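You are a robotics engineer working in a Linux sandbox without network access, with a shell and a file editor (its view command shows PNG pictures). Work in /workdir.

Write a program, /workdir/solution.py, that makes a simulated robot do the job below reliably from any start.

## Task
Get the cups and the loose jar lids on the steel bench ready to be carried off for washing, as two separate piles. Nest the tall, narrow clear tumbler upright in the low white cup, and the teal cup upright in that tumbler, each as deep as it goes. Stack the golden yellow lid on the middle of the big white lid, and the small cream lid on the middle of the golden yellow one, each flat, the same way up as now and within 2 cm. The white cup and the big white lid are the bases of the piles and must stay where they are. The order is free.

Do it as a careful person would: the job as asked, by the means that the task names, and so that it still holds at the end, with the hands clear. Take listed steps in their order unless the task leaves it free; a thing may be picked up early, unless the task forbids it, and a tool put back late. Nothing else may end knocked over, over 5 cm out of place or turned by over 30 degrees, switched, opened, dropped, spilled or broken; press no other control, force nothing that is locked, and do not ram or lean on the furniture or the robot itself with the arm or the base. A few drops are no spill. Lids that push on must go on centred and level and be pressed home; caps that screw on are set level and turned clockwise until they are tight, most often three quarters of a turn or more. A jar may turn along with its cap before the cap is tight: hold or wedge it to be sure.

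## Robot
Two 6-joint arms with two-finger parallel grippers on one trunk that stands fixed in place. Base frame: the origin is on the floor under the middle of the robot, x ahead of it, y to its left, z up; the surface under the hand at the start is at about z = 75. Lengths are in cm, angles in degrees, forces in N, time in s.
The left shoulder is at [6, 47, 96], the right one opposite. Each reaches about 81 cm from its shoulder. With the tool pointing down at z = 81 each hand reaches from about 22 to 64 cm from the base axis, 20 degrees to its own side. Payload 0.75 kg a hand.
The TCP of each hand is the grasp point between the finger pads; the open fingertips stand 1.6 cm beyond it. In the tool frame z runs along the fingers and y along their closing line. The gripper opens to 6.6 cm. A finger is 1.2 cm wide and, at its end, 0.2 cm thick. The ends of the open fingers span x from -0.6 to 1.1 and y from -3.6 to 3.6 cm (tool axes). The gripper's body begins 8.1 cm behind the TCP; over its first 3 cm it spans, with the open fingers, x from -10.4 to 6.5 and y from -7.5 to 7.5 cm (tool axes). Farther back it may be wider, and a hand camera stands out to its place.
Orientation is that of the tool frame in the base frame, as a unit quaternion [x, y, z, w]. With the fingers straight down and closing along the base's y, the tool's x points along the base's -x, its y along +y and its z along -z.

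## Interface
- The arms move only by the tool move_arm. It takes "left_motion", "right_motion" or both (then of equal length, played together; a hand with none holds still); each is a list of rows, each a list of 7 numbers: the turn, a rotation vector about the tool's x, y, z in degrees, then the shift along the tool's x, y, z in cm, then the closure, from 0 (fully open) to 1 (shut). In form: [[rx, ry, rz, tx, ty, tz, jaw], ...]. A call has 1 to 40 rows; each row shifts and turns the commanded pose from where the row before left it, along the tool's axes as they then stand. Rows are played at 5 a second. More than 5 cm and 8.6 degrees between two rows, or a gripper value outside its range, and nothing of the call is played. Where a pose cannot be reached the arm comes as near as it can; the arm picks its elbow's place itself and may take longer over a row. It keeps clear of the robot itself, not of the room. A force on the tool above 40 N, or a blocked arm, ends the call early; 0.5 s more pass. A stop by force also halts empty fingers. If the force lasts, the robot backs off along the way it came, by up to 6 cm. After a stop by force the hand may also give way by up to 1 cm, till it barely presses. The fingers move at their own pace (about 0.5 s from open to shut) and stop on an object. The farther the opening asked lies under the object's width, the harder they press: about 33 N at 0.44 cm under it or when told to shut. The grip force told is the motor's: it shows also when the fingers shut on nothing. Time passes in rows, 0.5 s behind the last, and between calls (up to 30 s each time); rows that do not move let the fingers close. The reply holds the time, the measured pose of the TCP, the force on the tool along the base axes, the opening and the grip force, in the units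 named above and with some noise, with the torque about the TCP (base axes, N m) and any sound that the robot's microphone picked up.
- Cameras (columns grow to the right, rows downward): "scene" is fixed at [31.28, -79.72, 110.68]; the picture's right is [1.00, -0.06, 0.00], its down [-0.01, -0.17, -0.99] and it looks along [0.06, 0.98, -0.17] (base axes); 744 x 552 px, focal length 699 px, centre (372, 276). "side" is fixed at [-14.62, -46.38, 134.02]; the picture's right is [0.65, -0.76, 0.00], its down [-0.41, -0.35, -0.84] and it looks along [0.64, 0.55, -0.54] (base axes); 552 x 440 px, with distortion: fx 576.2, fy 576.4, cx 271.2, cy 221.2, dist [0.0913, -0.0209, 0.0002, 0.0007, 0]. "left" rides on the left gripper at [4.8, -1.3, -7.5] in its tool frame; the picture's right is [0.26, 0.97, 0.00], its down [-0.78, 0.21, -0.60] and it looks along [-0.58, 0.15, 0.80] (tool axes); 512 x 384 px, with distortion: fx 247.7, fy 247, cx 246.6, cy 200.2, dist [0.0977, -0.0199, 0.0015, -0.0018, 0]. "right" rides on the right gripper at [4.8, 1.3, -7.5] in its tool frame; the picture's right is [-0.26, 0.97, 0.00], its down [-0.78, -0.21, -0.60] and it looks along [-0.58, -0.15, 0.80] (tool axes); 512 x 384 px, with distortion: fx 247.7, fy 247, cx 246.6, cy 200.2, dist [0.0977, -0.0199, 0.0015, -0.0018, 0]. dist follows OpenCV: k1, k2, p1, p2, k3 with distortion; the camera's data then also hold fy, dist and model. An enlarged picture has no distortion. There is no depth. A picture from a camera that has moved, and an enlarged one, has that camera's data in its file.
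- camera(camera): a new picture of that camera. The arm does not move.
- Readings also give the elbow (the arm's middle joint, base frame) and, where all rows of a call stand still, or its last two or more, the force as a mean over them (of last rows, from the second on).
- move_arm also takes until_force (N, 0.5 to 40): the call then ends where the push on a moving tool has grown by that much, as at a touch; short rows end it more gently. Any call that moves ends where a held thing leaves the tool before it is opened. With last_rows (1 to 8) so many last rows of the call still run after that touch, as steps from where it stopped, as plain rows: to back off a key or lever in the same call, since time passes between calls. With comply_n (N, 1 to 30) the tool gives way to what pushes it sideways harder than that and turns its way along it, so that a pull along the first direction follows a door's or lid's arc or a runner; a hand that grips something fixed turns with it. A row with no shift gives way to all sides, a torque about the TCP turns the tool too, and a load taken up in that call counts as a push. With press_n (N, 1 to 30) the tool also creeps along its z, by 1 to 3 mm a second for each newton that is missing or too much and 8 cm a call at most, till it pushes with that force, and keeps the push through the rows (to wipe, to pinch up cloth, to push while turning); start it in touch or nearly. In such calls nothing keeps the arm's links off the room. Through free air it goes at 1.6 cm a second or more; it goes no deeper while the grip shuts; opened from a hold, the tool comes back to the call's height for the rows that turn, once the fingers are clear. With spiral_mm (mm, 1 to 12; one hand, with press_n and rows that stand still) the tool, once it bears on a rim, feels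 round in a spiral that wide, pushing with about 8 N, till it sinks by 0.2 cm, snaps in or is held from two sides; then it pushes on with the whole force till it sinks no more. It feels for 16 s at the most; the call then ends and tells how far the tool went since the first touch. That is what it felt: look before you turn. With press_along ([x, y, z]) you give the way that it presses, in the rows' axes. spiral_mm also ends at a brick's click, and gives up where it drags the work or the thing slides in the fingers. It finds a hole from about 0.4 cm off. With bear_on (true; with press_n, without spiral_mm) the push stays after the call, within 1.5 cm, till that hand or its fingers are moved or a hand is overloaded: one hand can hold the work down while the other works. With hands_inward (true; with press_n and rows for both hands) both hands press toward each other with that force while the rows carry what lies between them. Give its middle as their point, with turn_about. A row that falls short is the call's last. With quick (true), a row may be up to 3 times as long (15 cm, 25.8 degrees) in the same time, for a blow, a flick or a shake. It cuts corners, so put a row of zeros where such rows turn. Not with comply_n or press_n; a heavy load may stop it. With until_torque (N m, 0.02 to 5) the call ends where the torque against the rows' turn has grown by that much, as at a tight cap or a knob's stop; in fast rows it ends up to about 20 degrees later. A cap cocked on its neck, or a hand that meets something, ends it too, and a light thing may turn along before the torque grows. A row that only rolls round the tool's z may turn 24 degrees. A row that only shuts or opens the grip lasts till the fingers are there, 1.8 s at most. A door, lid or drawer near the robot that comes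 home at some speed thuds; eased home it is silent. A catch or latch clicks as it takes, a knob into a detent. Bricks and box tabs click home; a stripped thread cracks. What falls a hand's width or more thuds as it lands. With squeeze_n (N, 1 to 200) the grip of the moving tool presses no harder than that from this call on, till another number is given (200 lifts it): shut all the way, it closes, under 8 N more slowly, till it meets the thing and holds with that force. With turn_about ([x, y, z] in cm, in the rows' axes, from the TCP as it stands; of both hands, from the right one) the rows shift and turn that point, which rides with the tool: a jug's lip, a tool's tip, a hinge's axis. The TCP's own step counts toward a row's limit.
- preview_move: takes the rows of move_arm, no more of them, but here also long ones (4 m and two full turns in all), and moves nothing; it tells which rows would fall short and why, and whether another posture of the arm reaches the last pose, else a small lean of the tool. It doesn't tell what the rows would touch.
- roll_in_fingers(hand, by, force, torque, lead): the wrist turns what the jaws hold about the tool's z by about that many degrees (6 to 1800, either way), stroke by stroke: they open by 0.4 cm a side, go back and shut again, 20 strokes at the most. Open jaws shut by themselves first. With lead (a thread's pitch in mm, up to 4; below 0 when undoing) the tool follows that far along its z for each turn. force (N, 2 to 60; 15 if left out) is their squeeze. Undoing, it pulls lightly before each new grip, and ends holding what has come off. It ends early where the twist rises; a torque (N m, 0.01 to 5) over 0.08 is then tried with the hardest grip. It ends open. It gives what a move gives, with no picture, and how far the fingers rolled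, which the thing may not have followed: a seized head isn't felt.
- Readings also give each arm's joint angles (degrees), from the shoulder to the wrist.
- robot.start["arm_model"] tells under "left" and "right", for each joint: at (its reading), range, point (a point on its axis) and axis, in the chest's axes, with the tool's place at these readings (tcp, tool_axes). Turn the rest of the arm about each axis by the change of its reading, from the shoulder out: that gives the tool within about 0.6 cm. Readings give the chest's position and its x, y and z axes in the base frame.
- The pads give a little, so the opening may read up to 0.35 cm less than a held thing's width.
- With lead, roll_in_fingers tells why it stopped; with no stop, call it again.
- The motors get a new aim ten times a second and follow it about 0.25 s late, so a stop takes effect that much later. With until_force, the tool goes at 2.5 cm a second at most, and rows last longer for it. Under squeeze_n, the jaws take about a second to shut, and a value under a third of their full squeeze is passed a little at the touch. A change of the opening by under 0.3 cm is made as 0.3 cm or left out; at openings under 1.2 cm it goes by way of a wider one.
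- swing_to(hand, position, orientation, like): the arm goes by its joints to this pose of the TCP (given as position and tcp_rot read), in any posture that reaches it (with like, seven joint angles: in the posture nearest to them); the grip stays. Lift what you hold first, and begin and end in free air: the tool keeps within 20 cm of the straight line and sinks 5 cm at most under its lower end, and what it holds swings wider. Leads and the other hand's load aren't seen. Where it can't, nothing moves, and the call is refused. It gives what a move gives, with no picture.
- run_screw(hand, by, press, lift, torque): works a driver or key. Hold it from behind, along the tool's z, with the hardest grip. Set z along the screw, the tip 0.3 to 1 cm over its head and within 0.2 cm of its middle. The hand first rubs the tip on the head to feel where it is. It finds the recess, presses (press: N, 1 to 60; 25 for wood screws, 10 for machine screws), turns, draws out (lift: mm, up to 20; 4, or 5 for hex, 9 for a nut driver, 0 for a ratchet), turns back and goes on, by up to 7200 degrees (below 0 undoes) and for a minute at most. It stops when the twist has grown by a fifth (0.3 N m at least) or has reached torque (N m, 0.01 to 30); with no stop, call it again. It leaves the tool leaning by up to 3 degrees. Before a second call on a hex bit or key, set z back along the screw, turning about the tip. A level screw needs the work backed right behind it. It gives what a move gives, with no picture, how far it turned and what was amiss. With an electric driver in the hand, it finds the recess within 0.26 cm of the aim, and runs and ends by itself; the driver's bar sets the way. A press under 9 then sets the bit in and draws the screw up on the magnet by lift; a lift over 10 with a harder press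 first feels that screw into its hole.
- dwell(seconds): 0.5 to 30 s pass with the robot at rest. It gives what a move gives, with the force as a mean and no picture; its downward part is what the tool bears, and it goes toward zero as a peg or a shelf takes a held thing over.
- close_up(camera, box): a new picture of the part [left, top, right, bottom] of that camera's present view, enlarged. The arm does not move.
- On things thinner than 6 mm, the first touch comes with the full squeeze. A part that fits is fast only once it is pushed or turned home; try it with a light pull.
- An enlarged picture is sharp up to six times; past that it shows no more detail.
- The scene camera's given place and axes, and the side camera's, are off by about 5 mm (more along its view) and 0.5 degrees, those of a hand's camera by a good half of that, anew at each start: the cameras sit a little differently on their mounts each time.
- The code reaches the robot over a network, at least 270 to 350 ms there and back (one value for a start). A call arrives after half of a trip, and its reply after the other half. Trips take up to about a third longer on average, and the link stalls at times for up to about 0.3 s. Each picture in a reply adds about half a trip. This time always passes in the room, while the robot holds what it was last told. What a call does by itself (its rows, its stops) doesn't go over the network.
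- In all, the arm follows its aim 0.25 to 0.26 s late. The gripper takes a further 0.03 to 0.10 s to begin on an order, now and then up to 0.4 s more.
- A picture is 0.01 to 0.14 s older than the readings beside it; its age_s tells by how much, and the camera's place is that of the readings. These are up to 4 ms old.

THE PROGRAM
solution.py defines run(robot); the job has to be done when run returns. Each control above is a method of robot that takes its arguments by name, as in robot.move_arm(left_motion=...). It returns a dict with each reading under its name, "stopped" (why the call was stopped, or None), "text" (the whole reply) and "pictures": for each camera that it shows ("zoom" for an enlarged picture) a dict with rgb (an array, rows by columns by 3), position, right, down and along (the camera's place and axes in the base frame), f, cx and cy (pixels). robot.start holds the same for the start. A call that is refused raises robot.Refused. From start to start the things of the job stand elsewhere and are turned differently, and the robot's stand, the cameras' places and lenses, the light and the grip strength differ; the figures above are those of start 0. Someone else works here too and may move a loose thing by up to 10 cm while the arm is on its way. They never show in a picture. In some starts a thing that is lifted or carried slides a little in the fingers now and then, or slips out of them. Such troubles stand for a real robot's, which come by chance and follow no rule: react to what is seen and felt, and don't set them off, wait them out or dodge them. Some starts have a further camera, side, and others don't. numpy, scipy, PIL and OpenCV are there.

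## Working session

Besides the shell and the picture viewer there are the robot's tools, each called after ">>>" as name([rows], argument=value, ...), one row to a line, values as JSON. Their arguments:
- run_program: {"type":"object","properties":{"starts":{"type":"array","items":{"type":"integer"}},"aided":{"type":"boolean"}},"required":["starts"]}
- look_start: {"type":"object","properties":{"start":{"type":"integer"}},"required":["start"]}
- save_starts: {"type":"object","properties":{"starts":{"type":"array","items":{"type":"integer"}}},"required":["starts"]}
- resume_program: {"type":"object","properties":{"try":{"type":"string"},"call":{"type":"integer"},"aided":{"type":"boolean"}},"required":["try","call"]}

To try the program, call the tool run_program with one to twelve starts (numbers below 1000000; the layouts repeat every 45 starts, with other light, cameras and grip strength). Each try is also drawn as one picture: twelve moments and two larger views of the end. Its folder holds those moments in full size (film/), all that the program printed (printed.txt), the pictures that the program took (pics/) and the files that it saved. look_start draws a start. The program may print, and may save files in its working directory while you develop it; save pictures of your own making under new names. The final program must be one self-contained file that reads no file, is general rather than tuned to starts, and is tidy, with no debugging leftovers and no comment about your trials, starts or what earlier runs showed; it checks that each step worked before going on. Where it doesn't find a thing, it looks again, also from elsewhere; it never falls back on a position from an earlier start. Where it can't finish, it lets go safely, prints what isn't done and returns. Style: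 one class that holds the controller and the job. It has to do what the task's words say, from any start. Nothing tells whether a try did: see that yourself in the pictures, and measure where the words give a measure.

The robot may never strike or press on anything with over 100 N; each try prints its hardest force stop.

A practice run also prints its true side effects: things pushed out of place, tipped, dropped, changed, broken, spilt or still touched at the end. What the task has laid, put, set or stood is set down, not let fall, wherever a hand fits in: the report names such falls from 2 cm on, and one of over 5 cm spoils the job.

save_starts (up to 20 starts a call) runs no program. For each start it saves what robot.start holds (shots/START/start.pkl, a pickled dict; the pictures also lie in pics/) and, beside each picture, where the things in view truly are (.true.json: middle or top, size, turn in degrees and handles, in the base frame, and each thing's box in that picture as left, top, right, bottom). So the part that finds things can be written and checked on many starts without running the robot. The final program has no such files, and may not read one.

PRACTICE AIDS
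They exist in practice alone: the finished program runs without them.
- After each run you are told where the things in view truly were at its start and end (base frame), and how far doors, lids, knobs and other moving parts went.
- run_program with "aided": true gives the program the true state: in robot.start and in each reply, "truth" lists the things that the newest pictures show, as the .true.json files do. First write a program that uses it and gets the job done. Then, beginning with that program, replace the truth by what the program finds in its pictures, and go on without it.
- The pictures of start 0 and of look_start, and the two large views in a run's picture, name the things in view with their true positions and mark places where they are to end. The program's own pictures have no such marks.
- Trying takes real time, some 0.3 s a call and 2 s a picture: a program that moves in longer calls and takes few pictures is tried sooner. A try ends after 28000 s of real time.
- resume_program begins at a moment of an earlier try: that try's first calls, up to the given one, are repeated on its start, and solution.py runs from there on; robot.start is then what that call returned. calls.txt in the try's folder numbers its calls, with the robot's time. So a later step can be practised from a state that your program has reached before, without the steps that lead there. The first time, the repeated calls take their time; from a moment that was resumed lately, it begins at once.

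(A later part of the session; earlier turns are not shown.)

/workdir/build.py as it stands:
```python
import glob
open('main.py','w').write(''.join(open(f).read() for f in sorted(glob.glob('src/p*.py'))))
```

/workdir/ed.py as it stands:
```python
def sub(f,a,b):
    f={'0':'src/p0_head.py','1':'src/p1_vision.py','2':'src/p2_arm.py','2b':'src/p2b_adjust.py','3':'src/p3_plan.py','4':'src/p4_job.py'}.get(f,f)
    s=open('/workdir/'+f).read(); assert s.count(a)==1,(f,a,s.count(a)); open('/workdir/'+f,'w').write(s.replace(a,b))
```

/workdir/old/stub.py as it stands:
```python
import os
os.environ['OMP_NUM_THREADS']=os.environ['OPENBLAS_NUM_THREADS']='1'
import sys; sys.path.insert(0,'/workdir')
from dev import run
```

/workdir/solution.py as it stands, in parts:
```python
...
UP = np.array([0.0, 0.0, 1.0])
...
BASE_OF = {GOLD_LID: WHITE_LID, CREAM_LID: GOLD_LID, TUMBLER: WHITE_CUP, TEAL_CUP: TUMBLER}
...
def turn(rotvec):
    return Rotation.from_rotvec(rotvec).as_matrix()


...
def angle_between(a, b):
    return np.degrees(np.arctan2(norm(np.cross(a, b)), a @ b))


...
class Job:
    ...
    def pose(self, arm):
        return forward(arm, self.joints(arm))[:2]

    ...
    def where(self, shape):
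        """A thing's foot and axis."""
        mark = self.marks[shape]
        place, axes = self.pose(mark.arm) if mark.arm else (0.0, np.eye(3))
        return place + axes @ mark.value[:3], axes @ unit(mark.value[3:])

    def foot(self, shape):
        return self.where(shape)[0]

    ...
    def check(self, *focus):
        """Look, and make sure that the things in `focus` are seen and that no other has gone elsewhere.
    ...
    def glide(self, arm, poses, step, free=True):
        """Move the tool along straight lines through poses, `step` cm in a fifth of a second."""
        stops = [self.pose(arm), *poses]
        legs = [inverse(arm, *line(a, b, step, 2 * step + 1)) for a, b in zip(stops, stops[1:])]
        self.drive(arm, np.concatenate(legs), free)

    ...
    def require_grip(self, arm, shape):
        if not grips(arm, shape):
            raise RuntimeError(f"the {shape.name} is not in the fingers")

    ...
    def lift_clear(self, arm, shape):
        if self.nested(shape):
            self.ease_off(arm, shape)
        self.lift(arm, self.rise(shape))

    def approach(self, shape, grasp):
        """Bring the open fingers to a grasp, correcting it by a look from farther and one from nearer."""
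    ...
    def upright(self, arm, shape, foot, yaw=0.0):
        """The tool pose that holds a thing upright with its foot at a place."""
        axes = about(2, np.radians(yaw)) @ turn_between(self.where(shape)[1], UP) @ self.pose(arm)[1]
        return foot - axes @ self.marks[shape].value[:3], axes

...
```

View /workdir/view/n497.jpg

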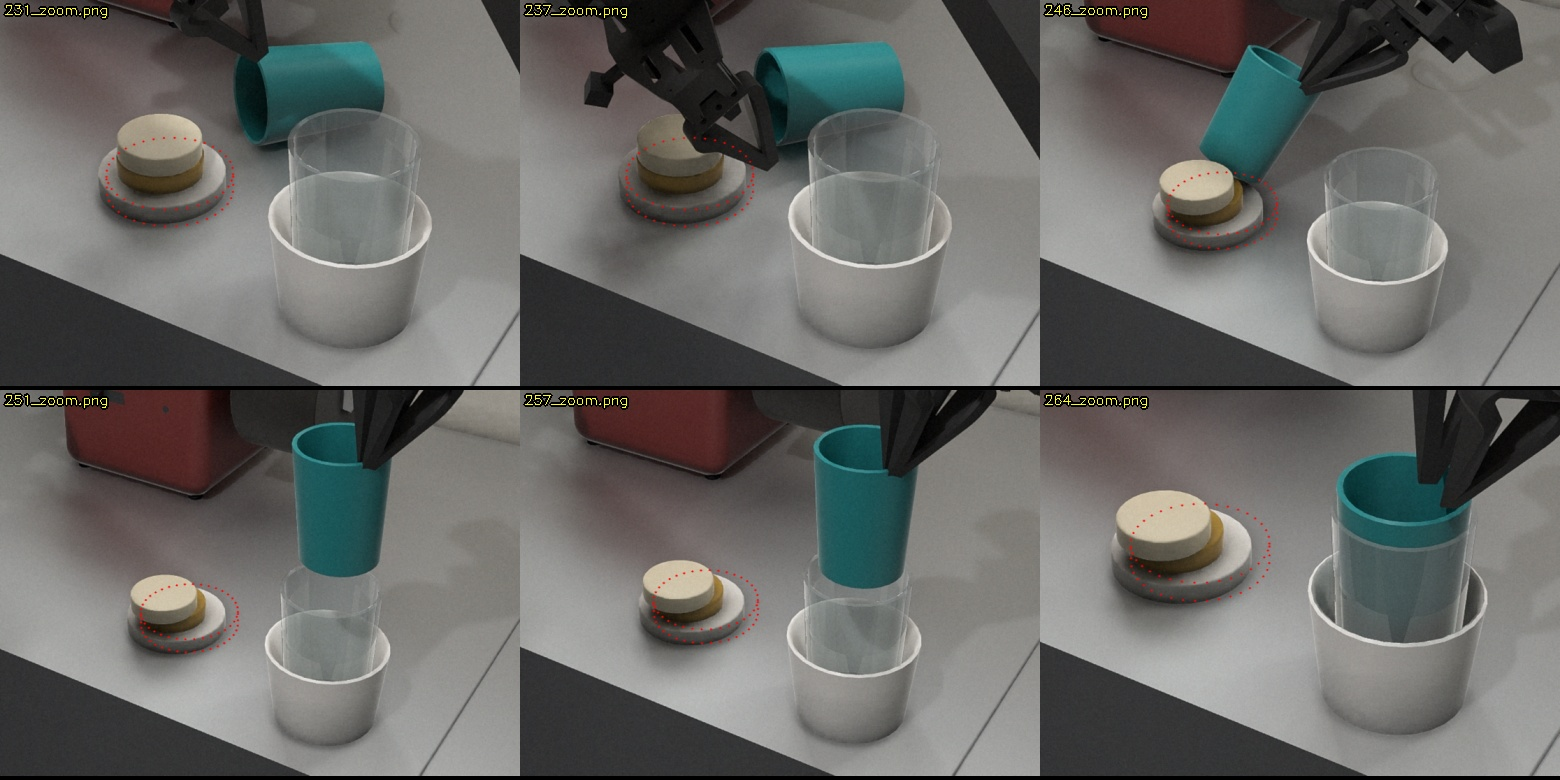

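```bash
cd /workdir; python3 - <<'E'
from ed import sub
sub('4','''        """Grip a thing, lift it clear and turn it upright."""
        arm, axis = grasp.arm, self.where(shape)[1]
        self.approach(shape, grasp)
        self.grip(arm, shape)
        self.lift_clear(arm, shape)
        if angle_between(axis, UP) > 8:
            self.glide(arm, [(self.pose(arm)[0], grasp.lifted[1])], 1.5)
        self.require_grip(arm, shape)
        self.check(shape)
''','''        """Grip a thing and lift it clear; one that lay or leaned is turned upright from how it is seen to hang."""
        arm, leaned = grasp.arm, angle_between(self.where(shape)[1], UP) > 8
        self.approach(shape, grasp)
        self.grip(arm, shape)
        self.lift_clear(arm, shape)
        self.check_hold(arm, shape)
        if leaned:
            self.glide(arm, [(self.pose(arm)[0], self.upright(arm, shape, self.foot(shape))[1])], 1.5)
            self.check_hold(arm, shape)
''')
sub('4','''    def grip(self, arm, shape):
''','''    def check_hold(self, arm, shape, *others):
        self.require_grip(arm, shape)
        self.check(shape, *others)

    def grip(self, arm, shape):
''')
sub('4','''            self.require_grip(arm, shape)
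            self.check(shape, BASE_OF[shape])
''','''            self.check_hold(arm, shape, BASE_OF[shape])
''')
sub('4','''turn(np.radians([0, -12, 12, -24, 24])[:, None] * axes[:, 1])''','''turn(np.radians(np.arange(-48, 49, 12))[:, None] * axes[:, 1])''')
E
python3 build.py; cp old/stub.py solution.py; cat > dev_cfg.py <<'E'
CFG={
 497:dict(),
 180:dict(lay=('tumbler',14,-20,20)),
 183:dict(lay=('teal',14,-20,30)),
 186:dict(lay=('tumbler',12,-14,-30)),
 201:dict(lay=('teal',18,-14,-60),noside=True),
}
E
```

```text
(no output)
```

>>> run_program(starts=[497,180,183,186,201], aided=true)

```text
start 497: the program ran to its end; ended at 295 s after 162 calls; force stops 0; side effects: none; picture: runs/037_start497/film.png
truly, at the start (base frame, cm): tooth glass middle [47.8, -20.5, 80.3], turned -179.0 degrees; weighing cup middle [32.7, -18.3, 78.0], turned 69.0 degrees; rinsing cup middle [60.6, -21.2, 79.3], turned -69.0 degrees; day cream lid middle [49.0, -5.0, 75.6], turned 90.0 degrees; night cream lid middle [37.0, -3.0, 75.6], turned 90.0 degrees; eye balm lid middle [45.0, 5.0, 75.6], turned 90.0 degrees; shoe polisher switch middle [53.5, 18.0, 85.0], slid to 0.0 (shut 0.0, open 2.2); polishing brush middle [63.0, -0.7, 87.0], turned to -0.0 degrees (shut 0.0, open 360.0); shoe polisher middle [63.0, 14.0, 85.0], turned -90.0 degrees
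truly, at the end (base frame, cm): tooth glass middle [32.8, -18.3, 80.7], turned 177.0 degrees; weighing cup middle [32.7, -18.3, 78.0], turned 70.0 degrees; rinsing cup middle [32.7, -18.3, 82.9], turned -75.0 degrees; day cream lid middle [36.8, -3.2, 76.9], turned 73.0 degrees; night cream lid middle [37.0, -3.7, 75.6], turned 90.0 degrees; eye balm lid middle [36.6, -3.2, 78.2], turned 74.0 degrees; shoe polisher switch middle [53.5, 18.0, 85.0], slid to 0.0 (shut 0.0, open 2.2); left ankle boot middle [37.0, 47.0, 84.3], turned 90.0 degrees; shoe polisher middle [63.0, 14.0, 85.0], turned -90.0 degrees; dehumidifier switch middle [56.5, 50.0, 108.0], slid to 0.0 (shut 0.0, open 2.0); shoe dryer middle [53.5, -47.0, 87.5], turned -90.0 degrees
truly, parts that move: shoe polisher switch slides from 0 (shut) to 22 (open) mm: 0 at the start, 0 to 0 on the way, 0 at the end; polishing brush turns from 0 (shut) to 360 (open) degrees: -0 at the start, -0 to -0 on the way, -0 at the end; dehumidifier switch slides from 0 (shut) to 20 (open) mm: 0 at the start, 0 to 0 on the way, 0 at the end

start 180: the program ran to its end; ended at 344 s after 196 calls; force stops 0; side effects: none; picture: runs/037_start180/film.png
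truly, at the start (base frame, cm): tooth glass middle [50.1, -22.7, 80.3], turned -96.0 degrees; weighing cup middle [36.0, -15.4, 78.0], turned 20.0 degrees; rinsing cup middle [58.1, -7.3, 79.3], turned 14.0 degrees; day cream lid middle [44.0, 0.0, 75.6], turned 90.0 degrees; night cream lid middle [32.0, 2.0, 75.6], turned 90.0 degrees; eye balm lid middle [40.0, 10.0, 75.6], turned 90.0 degrees; shoe polisher switch middle [48.5, 23.0, 85.0], slid to 0.0 (shut 0.0, open 2.2); polishing brush middle [58.0, 4.3, 87.0], turned to -0.0 degrees (shut 0.0, open 360.0); shoe polisher middle [58.0, 19.0, 85.0], turned -90.0 degrees
truly, at the end (base frame, cm): tooth glass middle [36.0, -15.4, 80.7], turned -112.0 degrees; weighing cup middle [36.0, -15.4, 78.0], turned 20.0 degrees; rinsing cup middle [36.0, -15.4, 82.9], turned -1.0 degrees; day cream lid middle [32.1, 1.9, 76.9], turned 90.0 degrees; night cream lid middle [32.0, 2.0, 75.6], turned 90.0 degrees; eye balm lid middle [32.2, 1.9, 78.2], turned 75.0 degrees; shoe polisher switch middle [48.5, 23.0, 85.0], slid to 0.0 (shut 0.0, open 2.2); shoe polisher middle [58.0, 19.0, 85.0], turned -90.0 degrees; left ankle boot middle [32.0, 52.0, 84.3], turned 90.0 degrees; shoe dryer middle [48.5, -42.0, 87.5], turned -90.0 degrees; polishing brush middle [58.0, 4.3, 87.0], turned to -0.0 degrees (shut 0.0, open 360.0)
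truly, parts that move: shoe polisher switch slides from 0 (shut) to 22 (open) mm: 0 at the start, 0 to 0 on the way, 0 at the end; polishing brush turns from 0 (shut) to 360 (open) degrees: -0 at the start, -0 to -0 on the way, -0 at the end; shoe dryer start button slides from 0 (shut) to 3 (open) mm: -0 at the start, -0 to -0 on the way, -0 at the end

start 183: the program ran to its end; ended at 341 s after 182 calls; force stops 0; side effects: none; picture: runs/037_start183/film.png
truly, at the start (base frame, cm): tooth glass middle [51.8, -20.0, 80.3], turned -91.0 degrees; weighing cup middle [30.3, -17.3, 78.0], turned -22.0 degrees; rinsing cup middle [44.2, -10.6, 79.3], turned 171.0 degrees; day cream lid middle [44.0, 0.0, 75.6], turned 90.0 degrees; night cream lid middle [32.0, 2.0, 75.6], turned 90.0 degrees; eye balm lid middle [40.0, 10.0, 75.6], turned 90.0 degrees; shoe polisher switch middle [48.5, 23.0, 85.0], slid to 0.0 (shut 0.0, open 2.2); polishing brush middle [58.0, 4.3, 87.0], turned to -0.0 degrees (shut 0.0, open 360.0); shoe polisher middle [58.0, 19.0, 85.0], turned -90.0 degrees; shoe dryer middle [48.5, -42.0, 87.5], turned -90.0 degrees
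truly, at the end (base frame, cm): tooth glass middle [30.0, -17.3, 80.7], turned -92.0 degrees; weighing cup middle [30.3, -17.3, 78.0], turned -22.0 degrees; rinsing cup middle [30.0, -17.3, 83.0], turned 164.0 degrees; day cream lid middle [31.9, 2.0, 76.9], turned 90.0 degrees; night cream lid middle [32.0, 2.0, 75.6], turned 90.0 degrees; eye balm lid middle [31.9, 2.0, 78.2], turned 90.0 degrees; shoe polisher switch middle [48.5, 23.0, 85.0], slid to 0.0 (shut 0.0, open 2.2); shoe polisher middle [58.0, 19.0, 85.0], turned -90.0 degrees; left ankle boot middle [32.0, 52.0, 84.3], turned 90.0 degrees; shoe dryer middle [48.5, -42.0, 87.5], turned -90.0 degrees; polishing brush middle [58.0, 4.3, 87.0], turned to -0.0 degrees (shut 0.0, open 360.0); shoe dryer start button middle [59.7, -52.0, 89.0], slid to -0.0 (shut 0.0, open 0.3)
truly, parts that move: shoe polisher switch slides from 0 (shut) to 22 (open) mm: 0 at the start, 0 to 0 on the way, 0 at the end; polishing brush turns from 0 (shut) to 360 (open) degrees: -0 at the start, -0 to -0 on the way, -0 at the end; dehumidifier switch slides from 0 (shut) to 20 (open) mm: 0 at the start, 0 to 0 on the way, 0 at the end; shoe dryer start button slides from 0 (shut) to 3 (open) mm: -0 at the start, -0 to -0 on the way, -0 at the end
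Setback: the clear tumbler is not seen where it should be.

start 186: the program ran to its end; ended at 260 s after 139 calls; force stops 0; side effects: tooth glass tipped; picture: runs/037_start186/film.png
truly, at the start (base frame, cm): tooth glass middle [51.2, -21.8, 80.3], turned 35.0 degrees; weighing cup middle [33.8, -16.2, 78.0], turned -5.0 degrees; rinsing cup middle [47.6, -12.4, 79.3], turned -1.0 degrees; day cream lid middle [44.0, 0.0, 75.6], turned 90.0 degrees; night cream lid middle [32.0, 2.0, 75.6], turned 90.0 degrees; eye balm lid middle [40.0, 10.0, 75.6], turned 90.0 degrees; shoe polisher switch middle [48.5, 23.0, 85.0], slid to 0.0 (shut 0.0, open 2.2); polishing brush middle [58.0, 4.3, 87.0], turned to -0.0 degrees (shut 0.0, open 360.0); shoe polisher middle [58.0, 19.0, 85.0], turned -90.0 degrees; shoe dryer middle [48.5, -42.0, 87.5], turned -90.0 degrees
truly, at the end (base frame, cm): tooth glass middle [49.0, -4.6, 78.2], turned 67.0 degrees; weighing cup middle [33.8, -16.2, 78.0], turned -5.0 degrees; rinsing cup middle [47.6, -12.4, 79.3], turned -1.0 degrees; day cream lid middle [31.9, 1.9, 76.9], turned 89.0 degrees; night cream lid middle [32.0, 1.9, 75.6], turned 90.0 degrees; eye balm lid middle [31.9, 2.1, 78.2], turned 90.0 degrees; polishing brush middle [58.0, 4.3, 87.0], turned to -0.0 degrees (shut 0.0, open 360.0); shoe polisher middle [58.0, 19.0, 85.0], turned -90.0 degrees; shoe polisher switch middle [48.5, 23.0, 85.0], slid to 0.0 (shut 0.0, open 2.2); shoe dryer middle [48.5, -42.0, 87.5], turned -90.0 degrees; shoe polisher cord middle [76.7, 22.5, 81.5]; left ankle boot middle [32.0, 52.0, 84.3], turned 90.0 degrees
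truly, parts that move: shoe polisher switch slides from 0 (shut) to 22 (open) mm: 0 at the start, 0 to 0 on the way, 0 at the end; polishing brush turns from 0 (shut) to 360 (open) degrees: -0 at the start, -0 to -0 on the way, -0 at the end; shoe dryer start button slides from 0 (shut) to 3 (open) mm: -0 at the start, -0 to -0 on the way, -0 at the end
Setback: the clear tumbler is not seen where it should be.
Setback: the right hand did not get where it was sent.
Setback: the right hand did not get where it was sent.
Setback: the right hand did not get where it was sent.
Setback: the right hand did not get where it was sent.
Not done: the clear tumbler is not seen in its place with the white cup.
Not done: the teal cup is not seen in its place with the clear tumbler.

start 201: the program ran to its end; ended at 441 s after 195 calls; force stops 0; side effects: none; picture: runs/037_start201/film.png
truly, at the start (base frame, cm): tooth glass middle [49.6, -26.4, 80.3], turned 120.0 degrees; weighing cup middle [25.1, -20.4, 78.0], turned 22.0 degrees; rinsing cup middle [60.1, -9.5, 79.3], turned -151.0 degrees; day cream lid middle [44.0, -5.0, 75.6], turned 90.0 degrees; night cream lid middle [32.0, -3.0, 75.6], turned 90.0 degrees; eye balm lid middle [40.0, 5.0, 75.6], turned 90.0 degrees; shoe polisher switch middle [48.5, 18.0, 85.0], slid to 0.0 (shut 0.0, open 2.2); polishing brush middle [58.0, -0.7, 87.0], turned to -0.0 degrees (shut 0.0, open 360.0); shoe polisher middle [58.0, 14.0, 85.0], turned -90.0 degrees; shoe dryer middle [48.5, -47.0, 87.5], turned -90.0 degrees
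truly, at the end (base frame, cm): tooth glass middle [25.2, -20.4, 80.7], turned 118.0 degrees; weighing cup middle [25.1, -20.4, 78.0], turned 22.0 degrees; rinsing cup middle [25.2, -20.4, 83.0], turned 77.0 degrees; day cream lid middle [32.0, -2.9, 76.9], turned 90.0 degrees; night cream lid middle [32.0, -3.0, 75.6], turned 90.0 degrees; eye balm lid middle [32.0, -2.8, 78.2], turned 89.0 degrees; shoe polisher switch middle [48.5, 18.0, 85.0], slid to 0.0 (shut 0.0, open 2.2); shoe polisher middle [58.0, 14.0, 85.0], turned -90.0 degrees; left ankle boot middle [32.0, 47.0, 84.3], turned 90.0 degrees; dehumidifier switch middle [51.5, 50.0, 108.0], slid to 0.0 (shut 0.0, open 2.0); shoe dryer middle [48.5, -47.0, 87.5], turned -90.0 degrees; polishing brush middle [58.0, -0.7, 87.0], turned to -0.0 degrees (shut 0.0, open 360.0)
truly, parts that move: shoe polisher switch slides from 0 (shut) to 22 (open) mm: 0 at the start, 0 to 0 on the way, 0 at the end; polishing brush turns from 0 (shut) to 360 (open) degrees: -0 at the start, -0 to -0 on the way, -0 at the end; dehumidifier switch slides from 0 (shut) to 20 (open) mm: 0 at the start, 0 to 0 on the way, 0 at the end; shoe dryer start button slides from 0 (shut) to 3 (open) mm: -0 at the start, -0 to -0 on the way, -0 at the end
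Setback: dev drop.
```

```bash
cd /workdir; cp old/final_c.py solution.py; for d in $(ls -d runs/* | tail -5); do echo "## $d"; sed -n '/FIND/,$p' $d/log.txt | grep -E "SETBACK|TURN|SLIDE|TAKE|PUT|NUDGE (night|weigh)|== look (teal|clear).*grip" | cut -c1-125 | head -16; done
```

```text
## runs/037_start180
## runs/037_start183
104   197 TAKE clear tumbler right 2.98 123.12 0.33 [ 0.   -3.27  9.1 ]
123   234  == look clear t err[ 0.03 -0.47  0.04] tilt 2.7/3 z77.3 yaw -93.0 rel36 -0 w0.23 grip[ 0.06 -2.75  9.19]
123   234 PUT clear tumbler 3.00 0.21
128   244  == look clear t err[ 0.02 -0.12 -0.01] tilt 0.6/1 z83.6 yaw -93.0 rel36 0 w0.23 grip[ 0.02 -2.73  9.25] | white c 
137   261 TAKE teal cup right 3.00 28.31 0.07 [-0.    2.98  7.8 ]
155   290  == look teal cu err[ 0.04 -0.34 -0.06] tilt 2.7/3 z77.7 yaw 173.0 rel36 1 w0.2 grip[0.15 2.56 8.04]
155   290 PUT teal cup 3.00 0.00
160   300  == look teal cu err[ 0.05 -0.23  0.03] tilt 0.4/0 z88.7 yaw 173.0 rel36 1 w0.2 grip[0.21 2.55 8.04] | clear t err[
## runs/037_start186
111   200 TAKE clear tumbler right 3.00 13.63 25.08 [ 3.98 -3.27  8.33]
129   234  == look clear t err[ 0.09 -0.02  0.04] tilt 3.5/4 z77.2 yaw 26.0 rel36 13 w0.58 grip[ 3.84 -2.94  8.63]
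133   251 SETBACK the right hand did not get where it was sent 
135   253 SETBACK the right hand did not get where it was sent 
137   257 SETBACK the right hand did not get where it was sent 
138   259 SETBACK the right hand did not get where it was sent 
## runs/037_start201
136   271 TURN (array([ 46.  , -14.  ,  77.69]), array([-0.53, -0.85,  0.03]))
136   271 TAKE teal cup right 4.67 -61.81 0.00 [ 2.   -0.    0.77]
154   328 TAKE teal cup right 1.99 53.81 47.85 [-5.01  2.98  6.19]
170   393  == look teal cu err[-0.61 -0.09  0.01] tilt 86.2/86 z80.0 yaw 137.0 rel36 11 w0.52 grip[-5.04  2.74  6.52]
174   401  == look teal cu err[-0.66 -0.06 -0.  ] tilt 0.6/0 z76.4 yaw 78.0 rel36 -13 w0.49 grip[-4.95  2.83  6.57]
174   401 PUT teal cup 3.00 0.21
178   410  == look teal cu err[-0.64 -0.19  0.01] tilt 0.5/0 z88.8 yaw 78.0 rel36 -12 w0.49 grip[-4.97  2.88  6.58] | clear t
## runs/037_start497
```

```bash
cd /workdir && ls && tail -n 60 runs/037_start186/log.txt
```

```text
__pycache__
build.py
col.pkl
dev.py
dev_cfg.py
devlib.py
ed.py
ev.sh
final.py
geo.py
good_surveys.txt
grid.py
m1.py
m2.py
main.py
main_v5.py
main_v6.py
mont.py
old
pics
runs
shots
solution.py
src
src_v1
src_v2
src_v3
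src_v4
src_v5
src_v6
start0
surv_v5.txt
surv_v6.txt
t_block.py
t_block2.py
t_case.py
t_col.py
t_col2.py
t_drive.py
t_drive2.py
t_find.py
t_fing.py
t_fixed.py
t_fric.py
t_fric2.py
t_glare.py
t_grip.py
t_kin.py
t_kin2.py
t_light.py
t_mc1.py
t_mc2.py
t_mc2s.py
t_mc3.py
t_mc4.py
t_mc5.py
t_near.py
t_obs.py
t_plan.py
t_plan2.py
t_stats.py
t_surv.py
tools_common.py
view
viz.py
107   200   follow white lid scene:0.68/0.84 side:0.73/0.65
107   200   follow clear tumbler scene:0.25/0.80! right:0.21/1.00! left:0.17/0.61! side:0.23/0.93!
107   200   follow cream lid scene:0.78/1.00 side:0.69/0.48
107   200  == look teal cu err[ 0.26  0.   -0.05] tilt 0.0/0 z75.0 yaw -1.0 | white c err[ 0.27 -0.07  0.  ] tilt 0.1/0 z75.0 yaw -5.0 | white l err[ 0.22 -0.08  0.01] tilt 0.0/0 z75.0 yaw 90.0 | clear t err[-7.28 -3.69 -0.04] tilt 0.1/0 z75.0 yaw 29.0 | golden  err[ 0.24 -0.05  0.  ] tilt 0.1/0 z76.3 yaw 89.0 | cream l err[ 0.25 -0.06  0.01] tilt 0.1/0 z77.6 yaw 90.0
107   200   there {'clear tumbler': False}
111   200   hypothesis clear tumbler [ 59.06 -18.16  75.24] [-0. -0.  1.] 0.80 4
111   200   hypothesis clear tumbler [ 46.98 -14.09  74.16] [0.04 0.1  0.99] -0.20 1
111   200 FIND clear tumbler [ 59.06 -18.02  75.14] {'name': 'tooth glass', 'centre': [58.8, -18.1, 80.3], 'size': [7.2, 6.8, 10.5], 'yaw': 29.0, 'tilt': 0, 'foot_top_z': [75.0, 85.5]}
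111   200 TAKE clear tumbler right 3.00 13.63 25.08 [ 3.98 -3.27  8.33]
111   200  travel left [ 28.  14. 107.] 6.00
112   212   drive left 6 [-0.03  0.07 -0.07] [-0.04  0.13  0.05] [5.9, -3.1, 3.0] 6.59
112   212  travel right [ 56.3  -15.33  92.9 ] 4.02
113   218   drive right 27 [ 0.05 -0.08  0.04] [0. 0. 0.] [8.5, 6.1, 1.1] 6.58
117   218   follow teal cup scene:0.77/1.00 left:0.89/0.73 side:0.77/1.00
117   218   follow white cup scene:0.68/1.00 side:0.71/1.00
117   218   follow white lid scene:0.65/0.84 side:0.73/0.47
117   218   follow cream lid scene:0.78/1.00
117   218   follow clear tumbler scene:0.72/0.59 right:0.80/0.88 left:0.80/0.86 side:0.76/0.83
117   218  == look clear t err[ 0.21 -0.01  0.07] tilt 0.1/0 z75.0 yaw 29.0
117   218   there {}
118   224   drive right 7 [-0.15 -0.04  0.04] [-0.01  0.02 -0.01] [4.1, 3.3, 0.2] 6.58
122   224   follow teal cup scene:0.77/1.00 left:0.88/0.71 side:0.77/1.00
122   224   follow white cup scene:0.68/1.00 side:0.71/1.00
122   224   follow white lid scene:0.64/0.84
122   224   follow cream lid scene:0.78/1.00
122   224   follow clear tumbler scene:0.69/0.50 right:0.78/0.81 left:0.82/0.69 side:0.75/0.69
122   224  == look clear t err[ 0.2  -0.02  0.06] tilt 0.1/0 z75.0 yaw 29.0
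122   224   there {}
123   230   drive right 9 [-0.   -0.01  0.03] [ 0.03  0.04 -0.03] [-12.8, -9.7, -2.8] 6.58
124   232  grip right 1.00 0.62 32.50 [1.2, -0.7, 0.4]
125   234   drive right 8 [-0.1  -0.02 -0.34] [ 0.03  0.04 -0.04] [4.8, 4.6, -1.4] 0.58
129   234   follow teal cup scene:0.77/1.00 left:0.90/0.66 side:0.77/0.94
129   234   follow white cup scene:0.68/1.00 side:0.70/1.00
129   234   follow white lid scene:0.66/0.84
129   234   follow cream lid scene:0.79/1.00
129   234   follow clear tumbler scene:0.78/0.38 right:0.83/0.60 left:0.75/0.56 side:0.78/0.65
129   234  == look clear t err[ 0.09 -0.02  0.04] tilt 3.5/4 z77.2 yaw 26.0 rel36 13 w0.58 grip[ 3.84 -2.94  8.63]
129   234   there {}
129   234 DROP lay 0.38 [46. -2. 75.] -30
131   248   drive right 42 [ 0.04 -0.05 -0.42] [0.06 0.04 0.07] [23.5, 12.4, -1.8] 0.58
132   249  grip right 0.30 4.58 0.40 [9.9, 4.8, -2.9]
133   251 TEXT ['right hand out of reach, approached as far as the arm can: row 2 (row 2: joint 2 at its end (1 is at the shoulder); short by 1.0 cm and 0.0 degrees)']
133   251   drive right 15 [-0.52  2.26 -9.41] [0.05 0.06 0.19] [-28.1, -14.9, 1.8] 4.58
133   251 SETBACK the right hand did not get where it was sent 
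134   252  grip right 0.05 6.27 0.10 [-21.8, -10.4, 1.9]
135   253 TEXT ['right hand out of reach, approached as far as the arm can: row 1 (row 1: joint 2 at its end (1 is at the shoulder); short by 2.7 cm and 0.0 degrees)']
135   253   drive right 9 [-0.03  0.05 -3.71] [0.05 0.06 0.19] [-12.2, -8.8, 3.6] 6.27
135   253 SETBACK the right hand did not get where it was sent 
136   254  grip right 0.00 6.58 0.40 [14.1, 6.1, 2.0]
137   257   drive right 8 [-0.2  -0.01 -4.18] [0.05 0.06 0.19] [-13.8, -7.8, 2.2] 6.59
137   257 SETBACK the right hand did not get where it was sent 
138   259   drive right 8 [-0.13  0.   -4.02] [0.05 0.06 0.19] [4.1, 3.0, 1.4] 6.58
138   259 SETBACK the right hand did not get where it was sent 
139   260 TEXT ['right hand out of reach, approached as far as the arm can: row 1 (row 1: joint 2 at its end (1 is at the shoulder); short by 1.2 cm and 0.0 degrees)']
139   260   drive right 8 [ 0.03 -0.03 -3.62] [0.05 0.06 0.19] [9.2, 3.6, 2.9] 6.58
139   260 cpu 94.82
139   260 scene [0. 0. 0. 0. 0. 0.] [0.55 1.21 0.18] [-0.02 -0.13 -0.48]
139   260 right [-0.43 -0.27 -0.19  1.45 -0.02  2.89] [ 0.05 -0.06  0.41] [ 0.03  0.19 -0.04]
139   260 left [ 1.23  0.1   0.04 -3.42 -0.41  1.14] [-0.05 -0.31  0.05] [ 0.27  0.25 -0.05]
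139   260 side [0. 0. 0. 0. 0. 0.] [-0.19 -0.31 -0.31] [ 0.18  0.33 -0.14]
```

```bash
cd /workdir && cat src/p2_arm.py
```

```text
# -------------------------------------------------------------------- arms

HANDS = ("right", "left")
OPENING = 6.6
TIP = 1.6   # the fingertips beyond the TCP
LINK_TO_TOOL = np.array([[0.0, 0, 1], [0, 1, 0], [-1, 0, 0]])


def tool_axes(heading, tilt):
    """Fingers down, swung forward by `tilt`, facing `heading` (degrees)."""
    return about(2, np.radians(heading)) @ about(1, np.radians(90 - tilt)) @ LINK_TO_TOOL


def forward(arm, q):
    """Tool place and axes, elbow and wrist for joint angles q (radians; may hold many sets)."""
    base = about(2, q[..., 0])
    elbow = arm.shoulder + arm.upper * (base @ about(1, q[..., 1]))[..., 0]
    link = base @ about(1, q[..., 1] + q[..., 2])
    wrist = elbow + arm.fore * link[..., 0]
    axes = link @ about(0, q[..., 3]) @ about(1, q[..., 4]) @ about(0, q[..., 5]) @ LINK_TO_TOOL
    return wrist + arm.tool * axes[..., 2], axes, elbow, wrist


def inverse(arm, place, axes):
    """Joint angles for a tool pose, elbow up; out of reach, the elbow comes out straight."""
    d = place - arm.tool * axes[..., 2] - arm.shoulder
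    bend = np.arccos(np.clip((norm(d) ** 2 - arm.upper ** 2 - arm.fore ** 2) / (2 * arm.upper * arm.fore), -1, 1))
    heading = np.arctan2(d[..., 1], d[..., 0])
    pitch = (-np.arctan2(d[..., 2], norm(d[..., :2]))
             - np.arctan2(arm.fore * np.sin(bend), arm.upper + arm.fore * np.cos(bend)))
    w = transposed(about(2, heading) @ about(1, pitch + bend)) @ axes @ LINK_TO_TOOL.T
    return np.stack([heading, pitch, bend, np.arctan2(w[..., 1, 0], -w[..., 2, 0]),
                     np.arccos(np.clip(w[..., 0, 0], -1, 1)), np.arctan2(w[..., 0, 1], w[..., 0, 2])], -1)


def lag(arm, q, way):
    """How far the soft joints trail their commands at q, by weight and by friction against `way`."""
    _, axes, _, wrist = forward(arm, q)
    reach = norm((wrist + 8 * axes[:, 2] - arm.shoulder)[:2]) / 50
    weight = np.array([0, 0.43 - 1.84 * reach, -0.33, 0, -0.1, 0])
    friction = np.array([0.14, 0.39 + 0.79 * reach, 0.35, 0.15, 0.21, 0.2])
    return np.radians(weight + way * friction)


def resting_command(arm):
    """The commanded pose that would hold an arm where it is."""
    return forward(arm, arm.read + lag(arm, arm.read, 0))[:2]


def read_pose(reply, hand):
    return np.array(reply[hand + "_position"], float), Rotation.from_quat(reply[hand + "_tcp_rot"]).as_matrix()


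def make_arm(start, hand):
    model = start["arm_model"][hand]
    point = np.array(model["point"], float)
    arm = SimpleNamespace(
        hand=hand, side=1 if hand == "left" else -1, shoulder=point[1] + start["chest position"],
        upper=norm(point[3] - point[1]), fore=norm(point[5] - point[3]), tool=norm(model["tcp"] - point[5]),
        trim=np.zeros(3), closure=0.0, width=start[hand + "_width"])
    arm.read = inverse(arm, *read_pose(start, hand))
    arm.command = resting_command(arm)

    # The joints' ranges, less the stretched elbow and the stretched wrist, where control is poor.
    joints = [0, 1, 3, 4, 5, 6]
    zero = (np.radians(model["at"])[joints] - arm.read) * [0, 1, 1, 0, 1, 0]
    arm.low, arm.high = np.radians(model["range"])[joints].T - zero
    arm.low[[2, 4]] = np.radians([16, 8])
    return arm


def make_camera(start, name, arm):
    """A camera's given place and axes (a hand's: in its tool frame) and the errors to be learned.

    Its value holds the errors: six joint offsets, then the camera's shift and turn on its mount.
    """
    view = make_view(start["pictures"][name])
    place, axes = read_pose(start, name) if arm else (np.zeros(3), np.eye(3))
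    doubt = np.repeat([np.radians(3), np.radians(3), 0.3, np.radians(0.35)] if arm else
                      [1e-6, 1e-6, 0.6, np.radians(0.5)], 3)
    view.eye, view.axes = axes.T @ (view.eye - place), view.axes @ axes
    return SimpleNamespace(arm=arm, given=view, value=np.zeros(12), guess=np.zeros(12), doubt=doubt)


def camera_pose(camera, error, reads):
    eye, axes = camera.given.eye + error[..., 6:9], camera.given.axes @ turn(error[..., 9:])
    if not camera.arm:
        return eye, axes
    place, tool = forward(camera.arm, reads[camera.arm.hand] + error[..., :6])[:2]
    return place + apply(tool, eye), axes @ transposed(tool)


def line(start, end, step, degrees):
    """Poses from just after `start` to `end`, evenly along a straight line."""
    swing = Rotation.from_matrix(end[1] @ start[1].T).as_rotvec()
    count = max(1, int(np.ceil(max(norm(end[0] - start[0]) / step, np.degrees(norm(swing)) / degrees))))
    share = np.arange(1, count + 1)[:, None] / count
    return start[0] + share * (end[0] - start[0]), turn(share * swing) @ start[1]


def rows_between(start, end, closure):
    """The rows of move_arm that lead from one commanded pose to the next."""
    rows, (place, axes) = [], start
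    for to_place, to_axes in zip(*line(start, end, 4.9, 8.5)):
        swing = Rotation.from_matrix(axes.T @ to_axes).as_rotvec(degrees=True)
        rows.append([*map(float, swing), *map(float, axes.T @ (to_place - place)), float(closure)])
        place, axes = to_place, to_axes
    return rows
```

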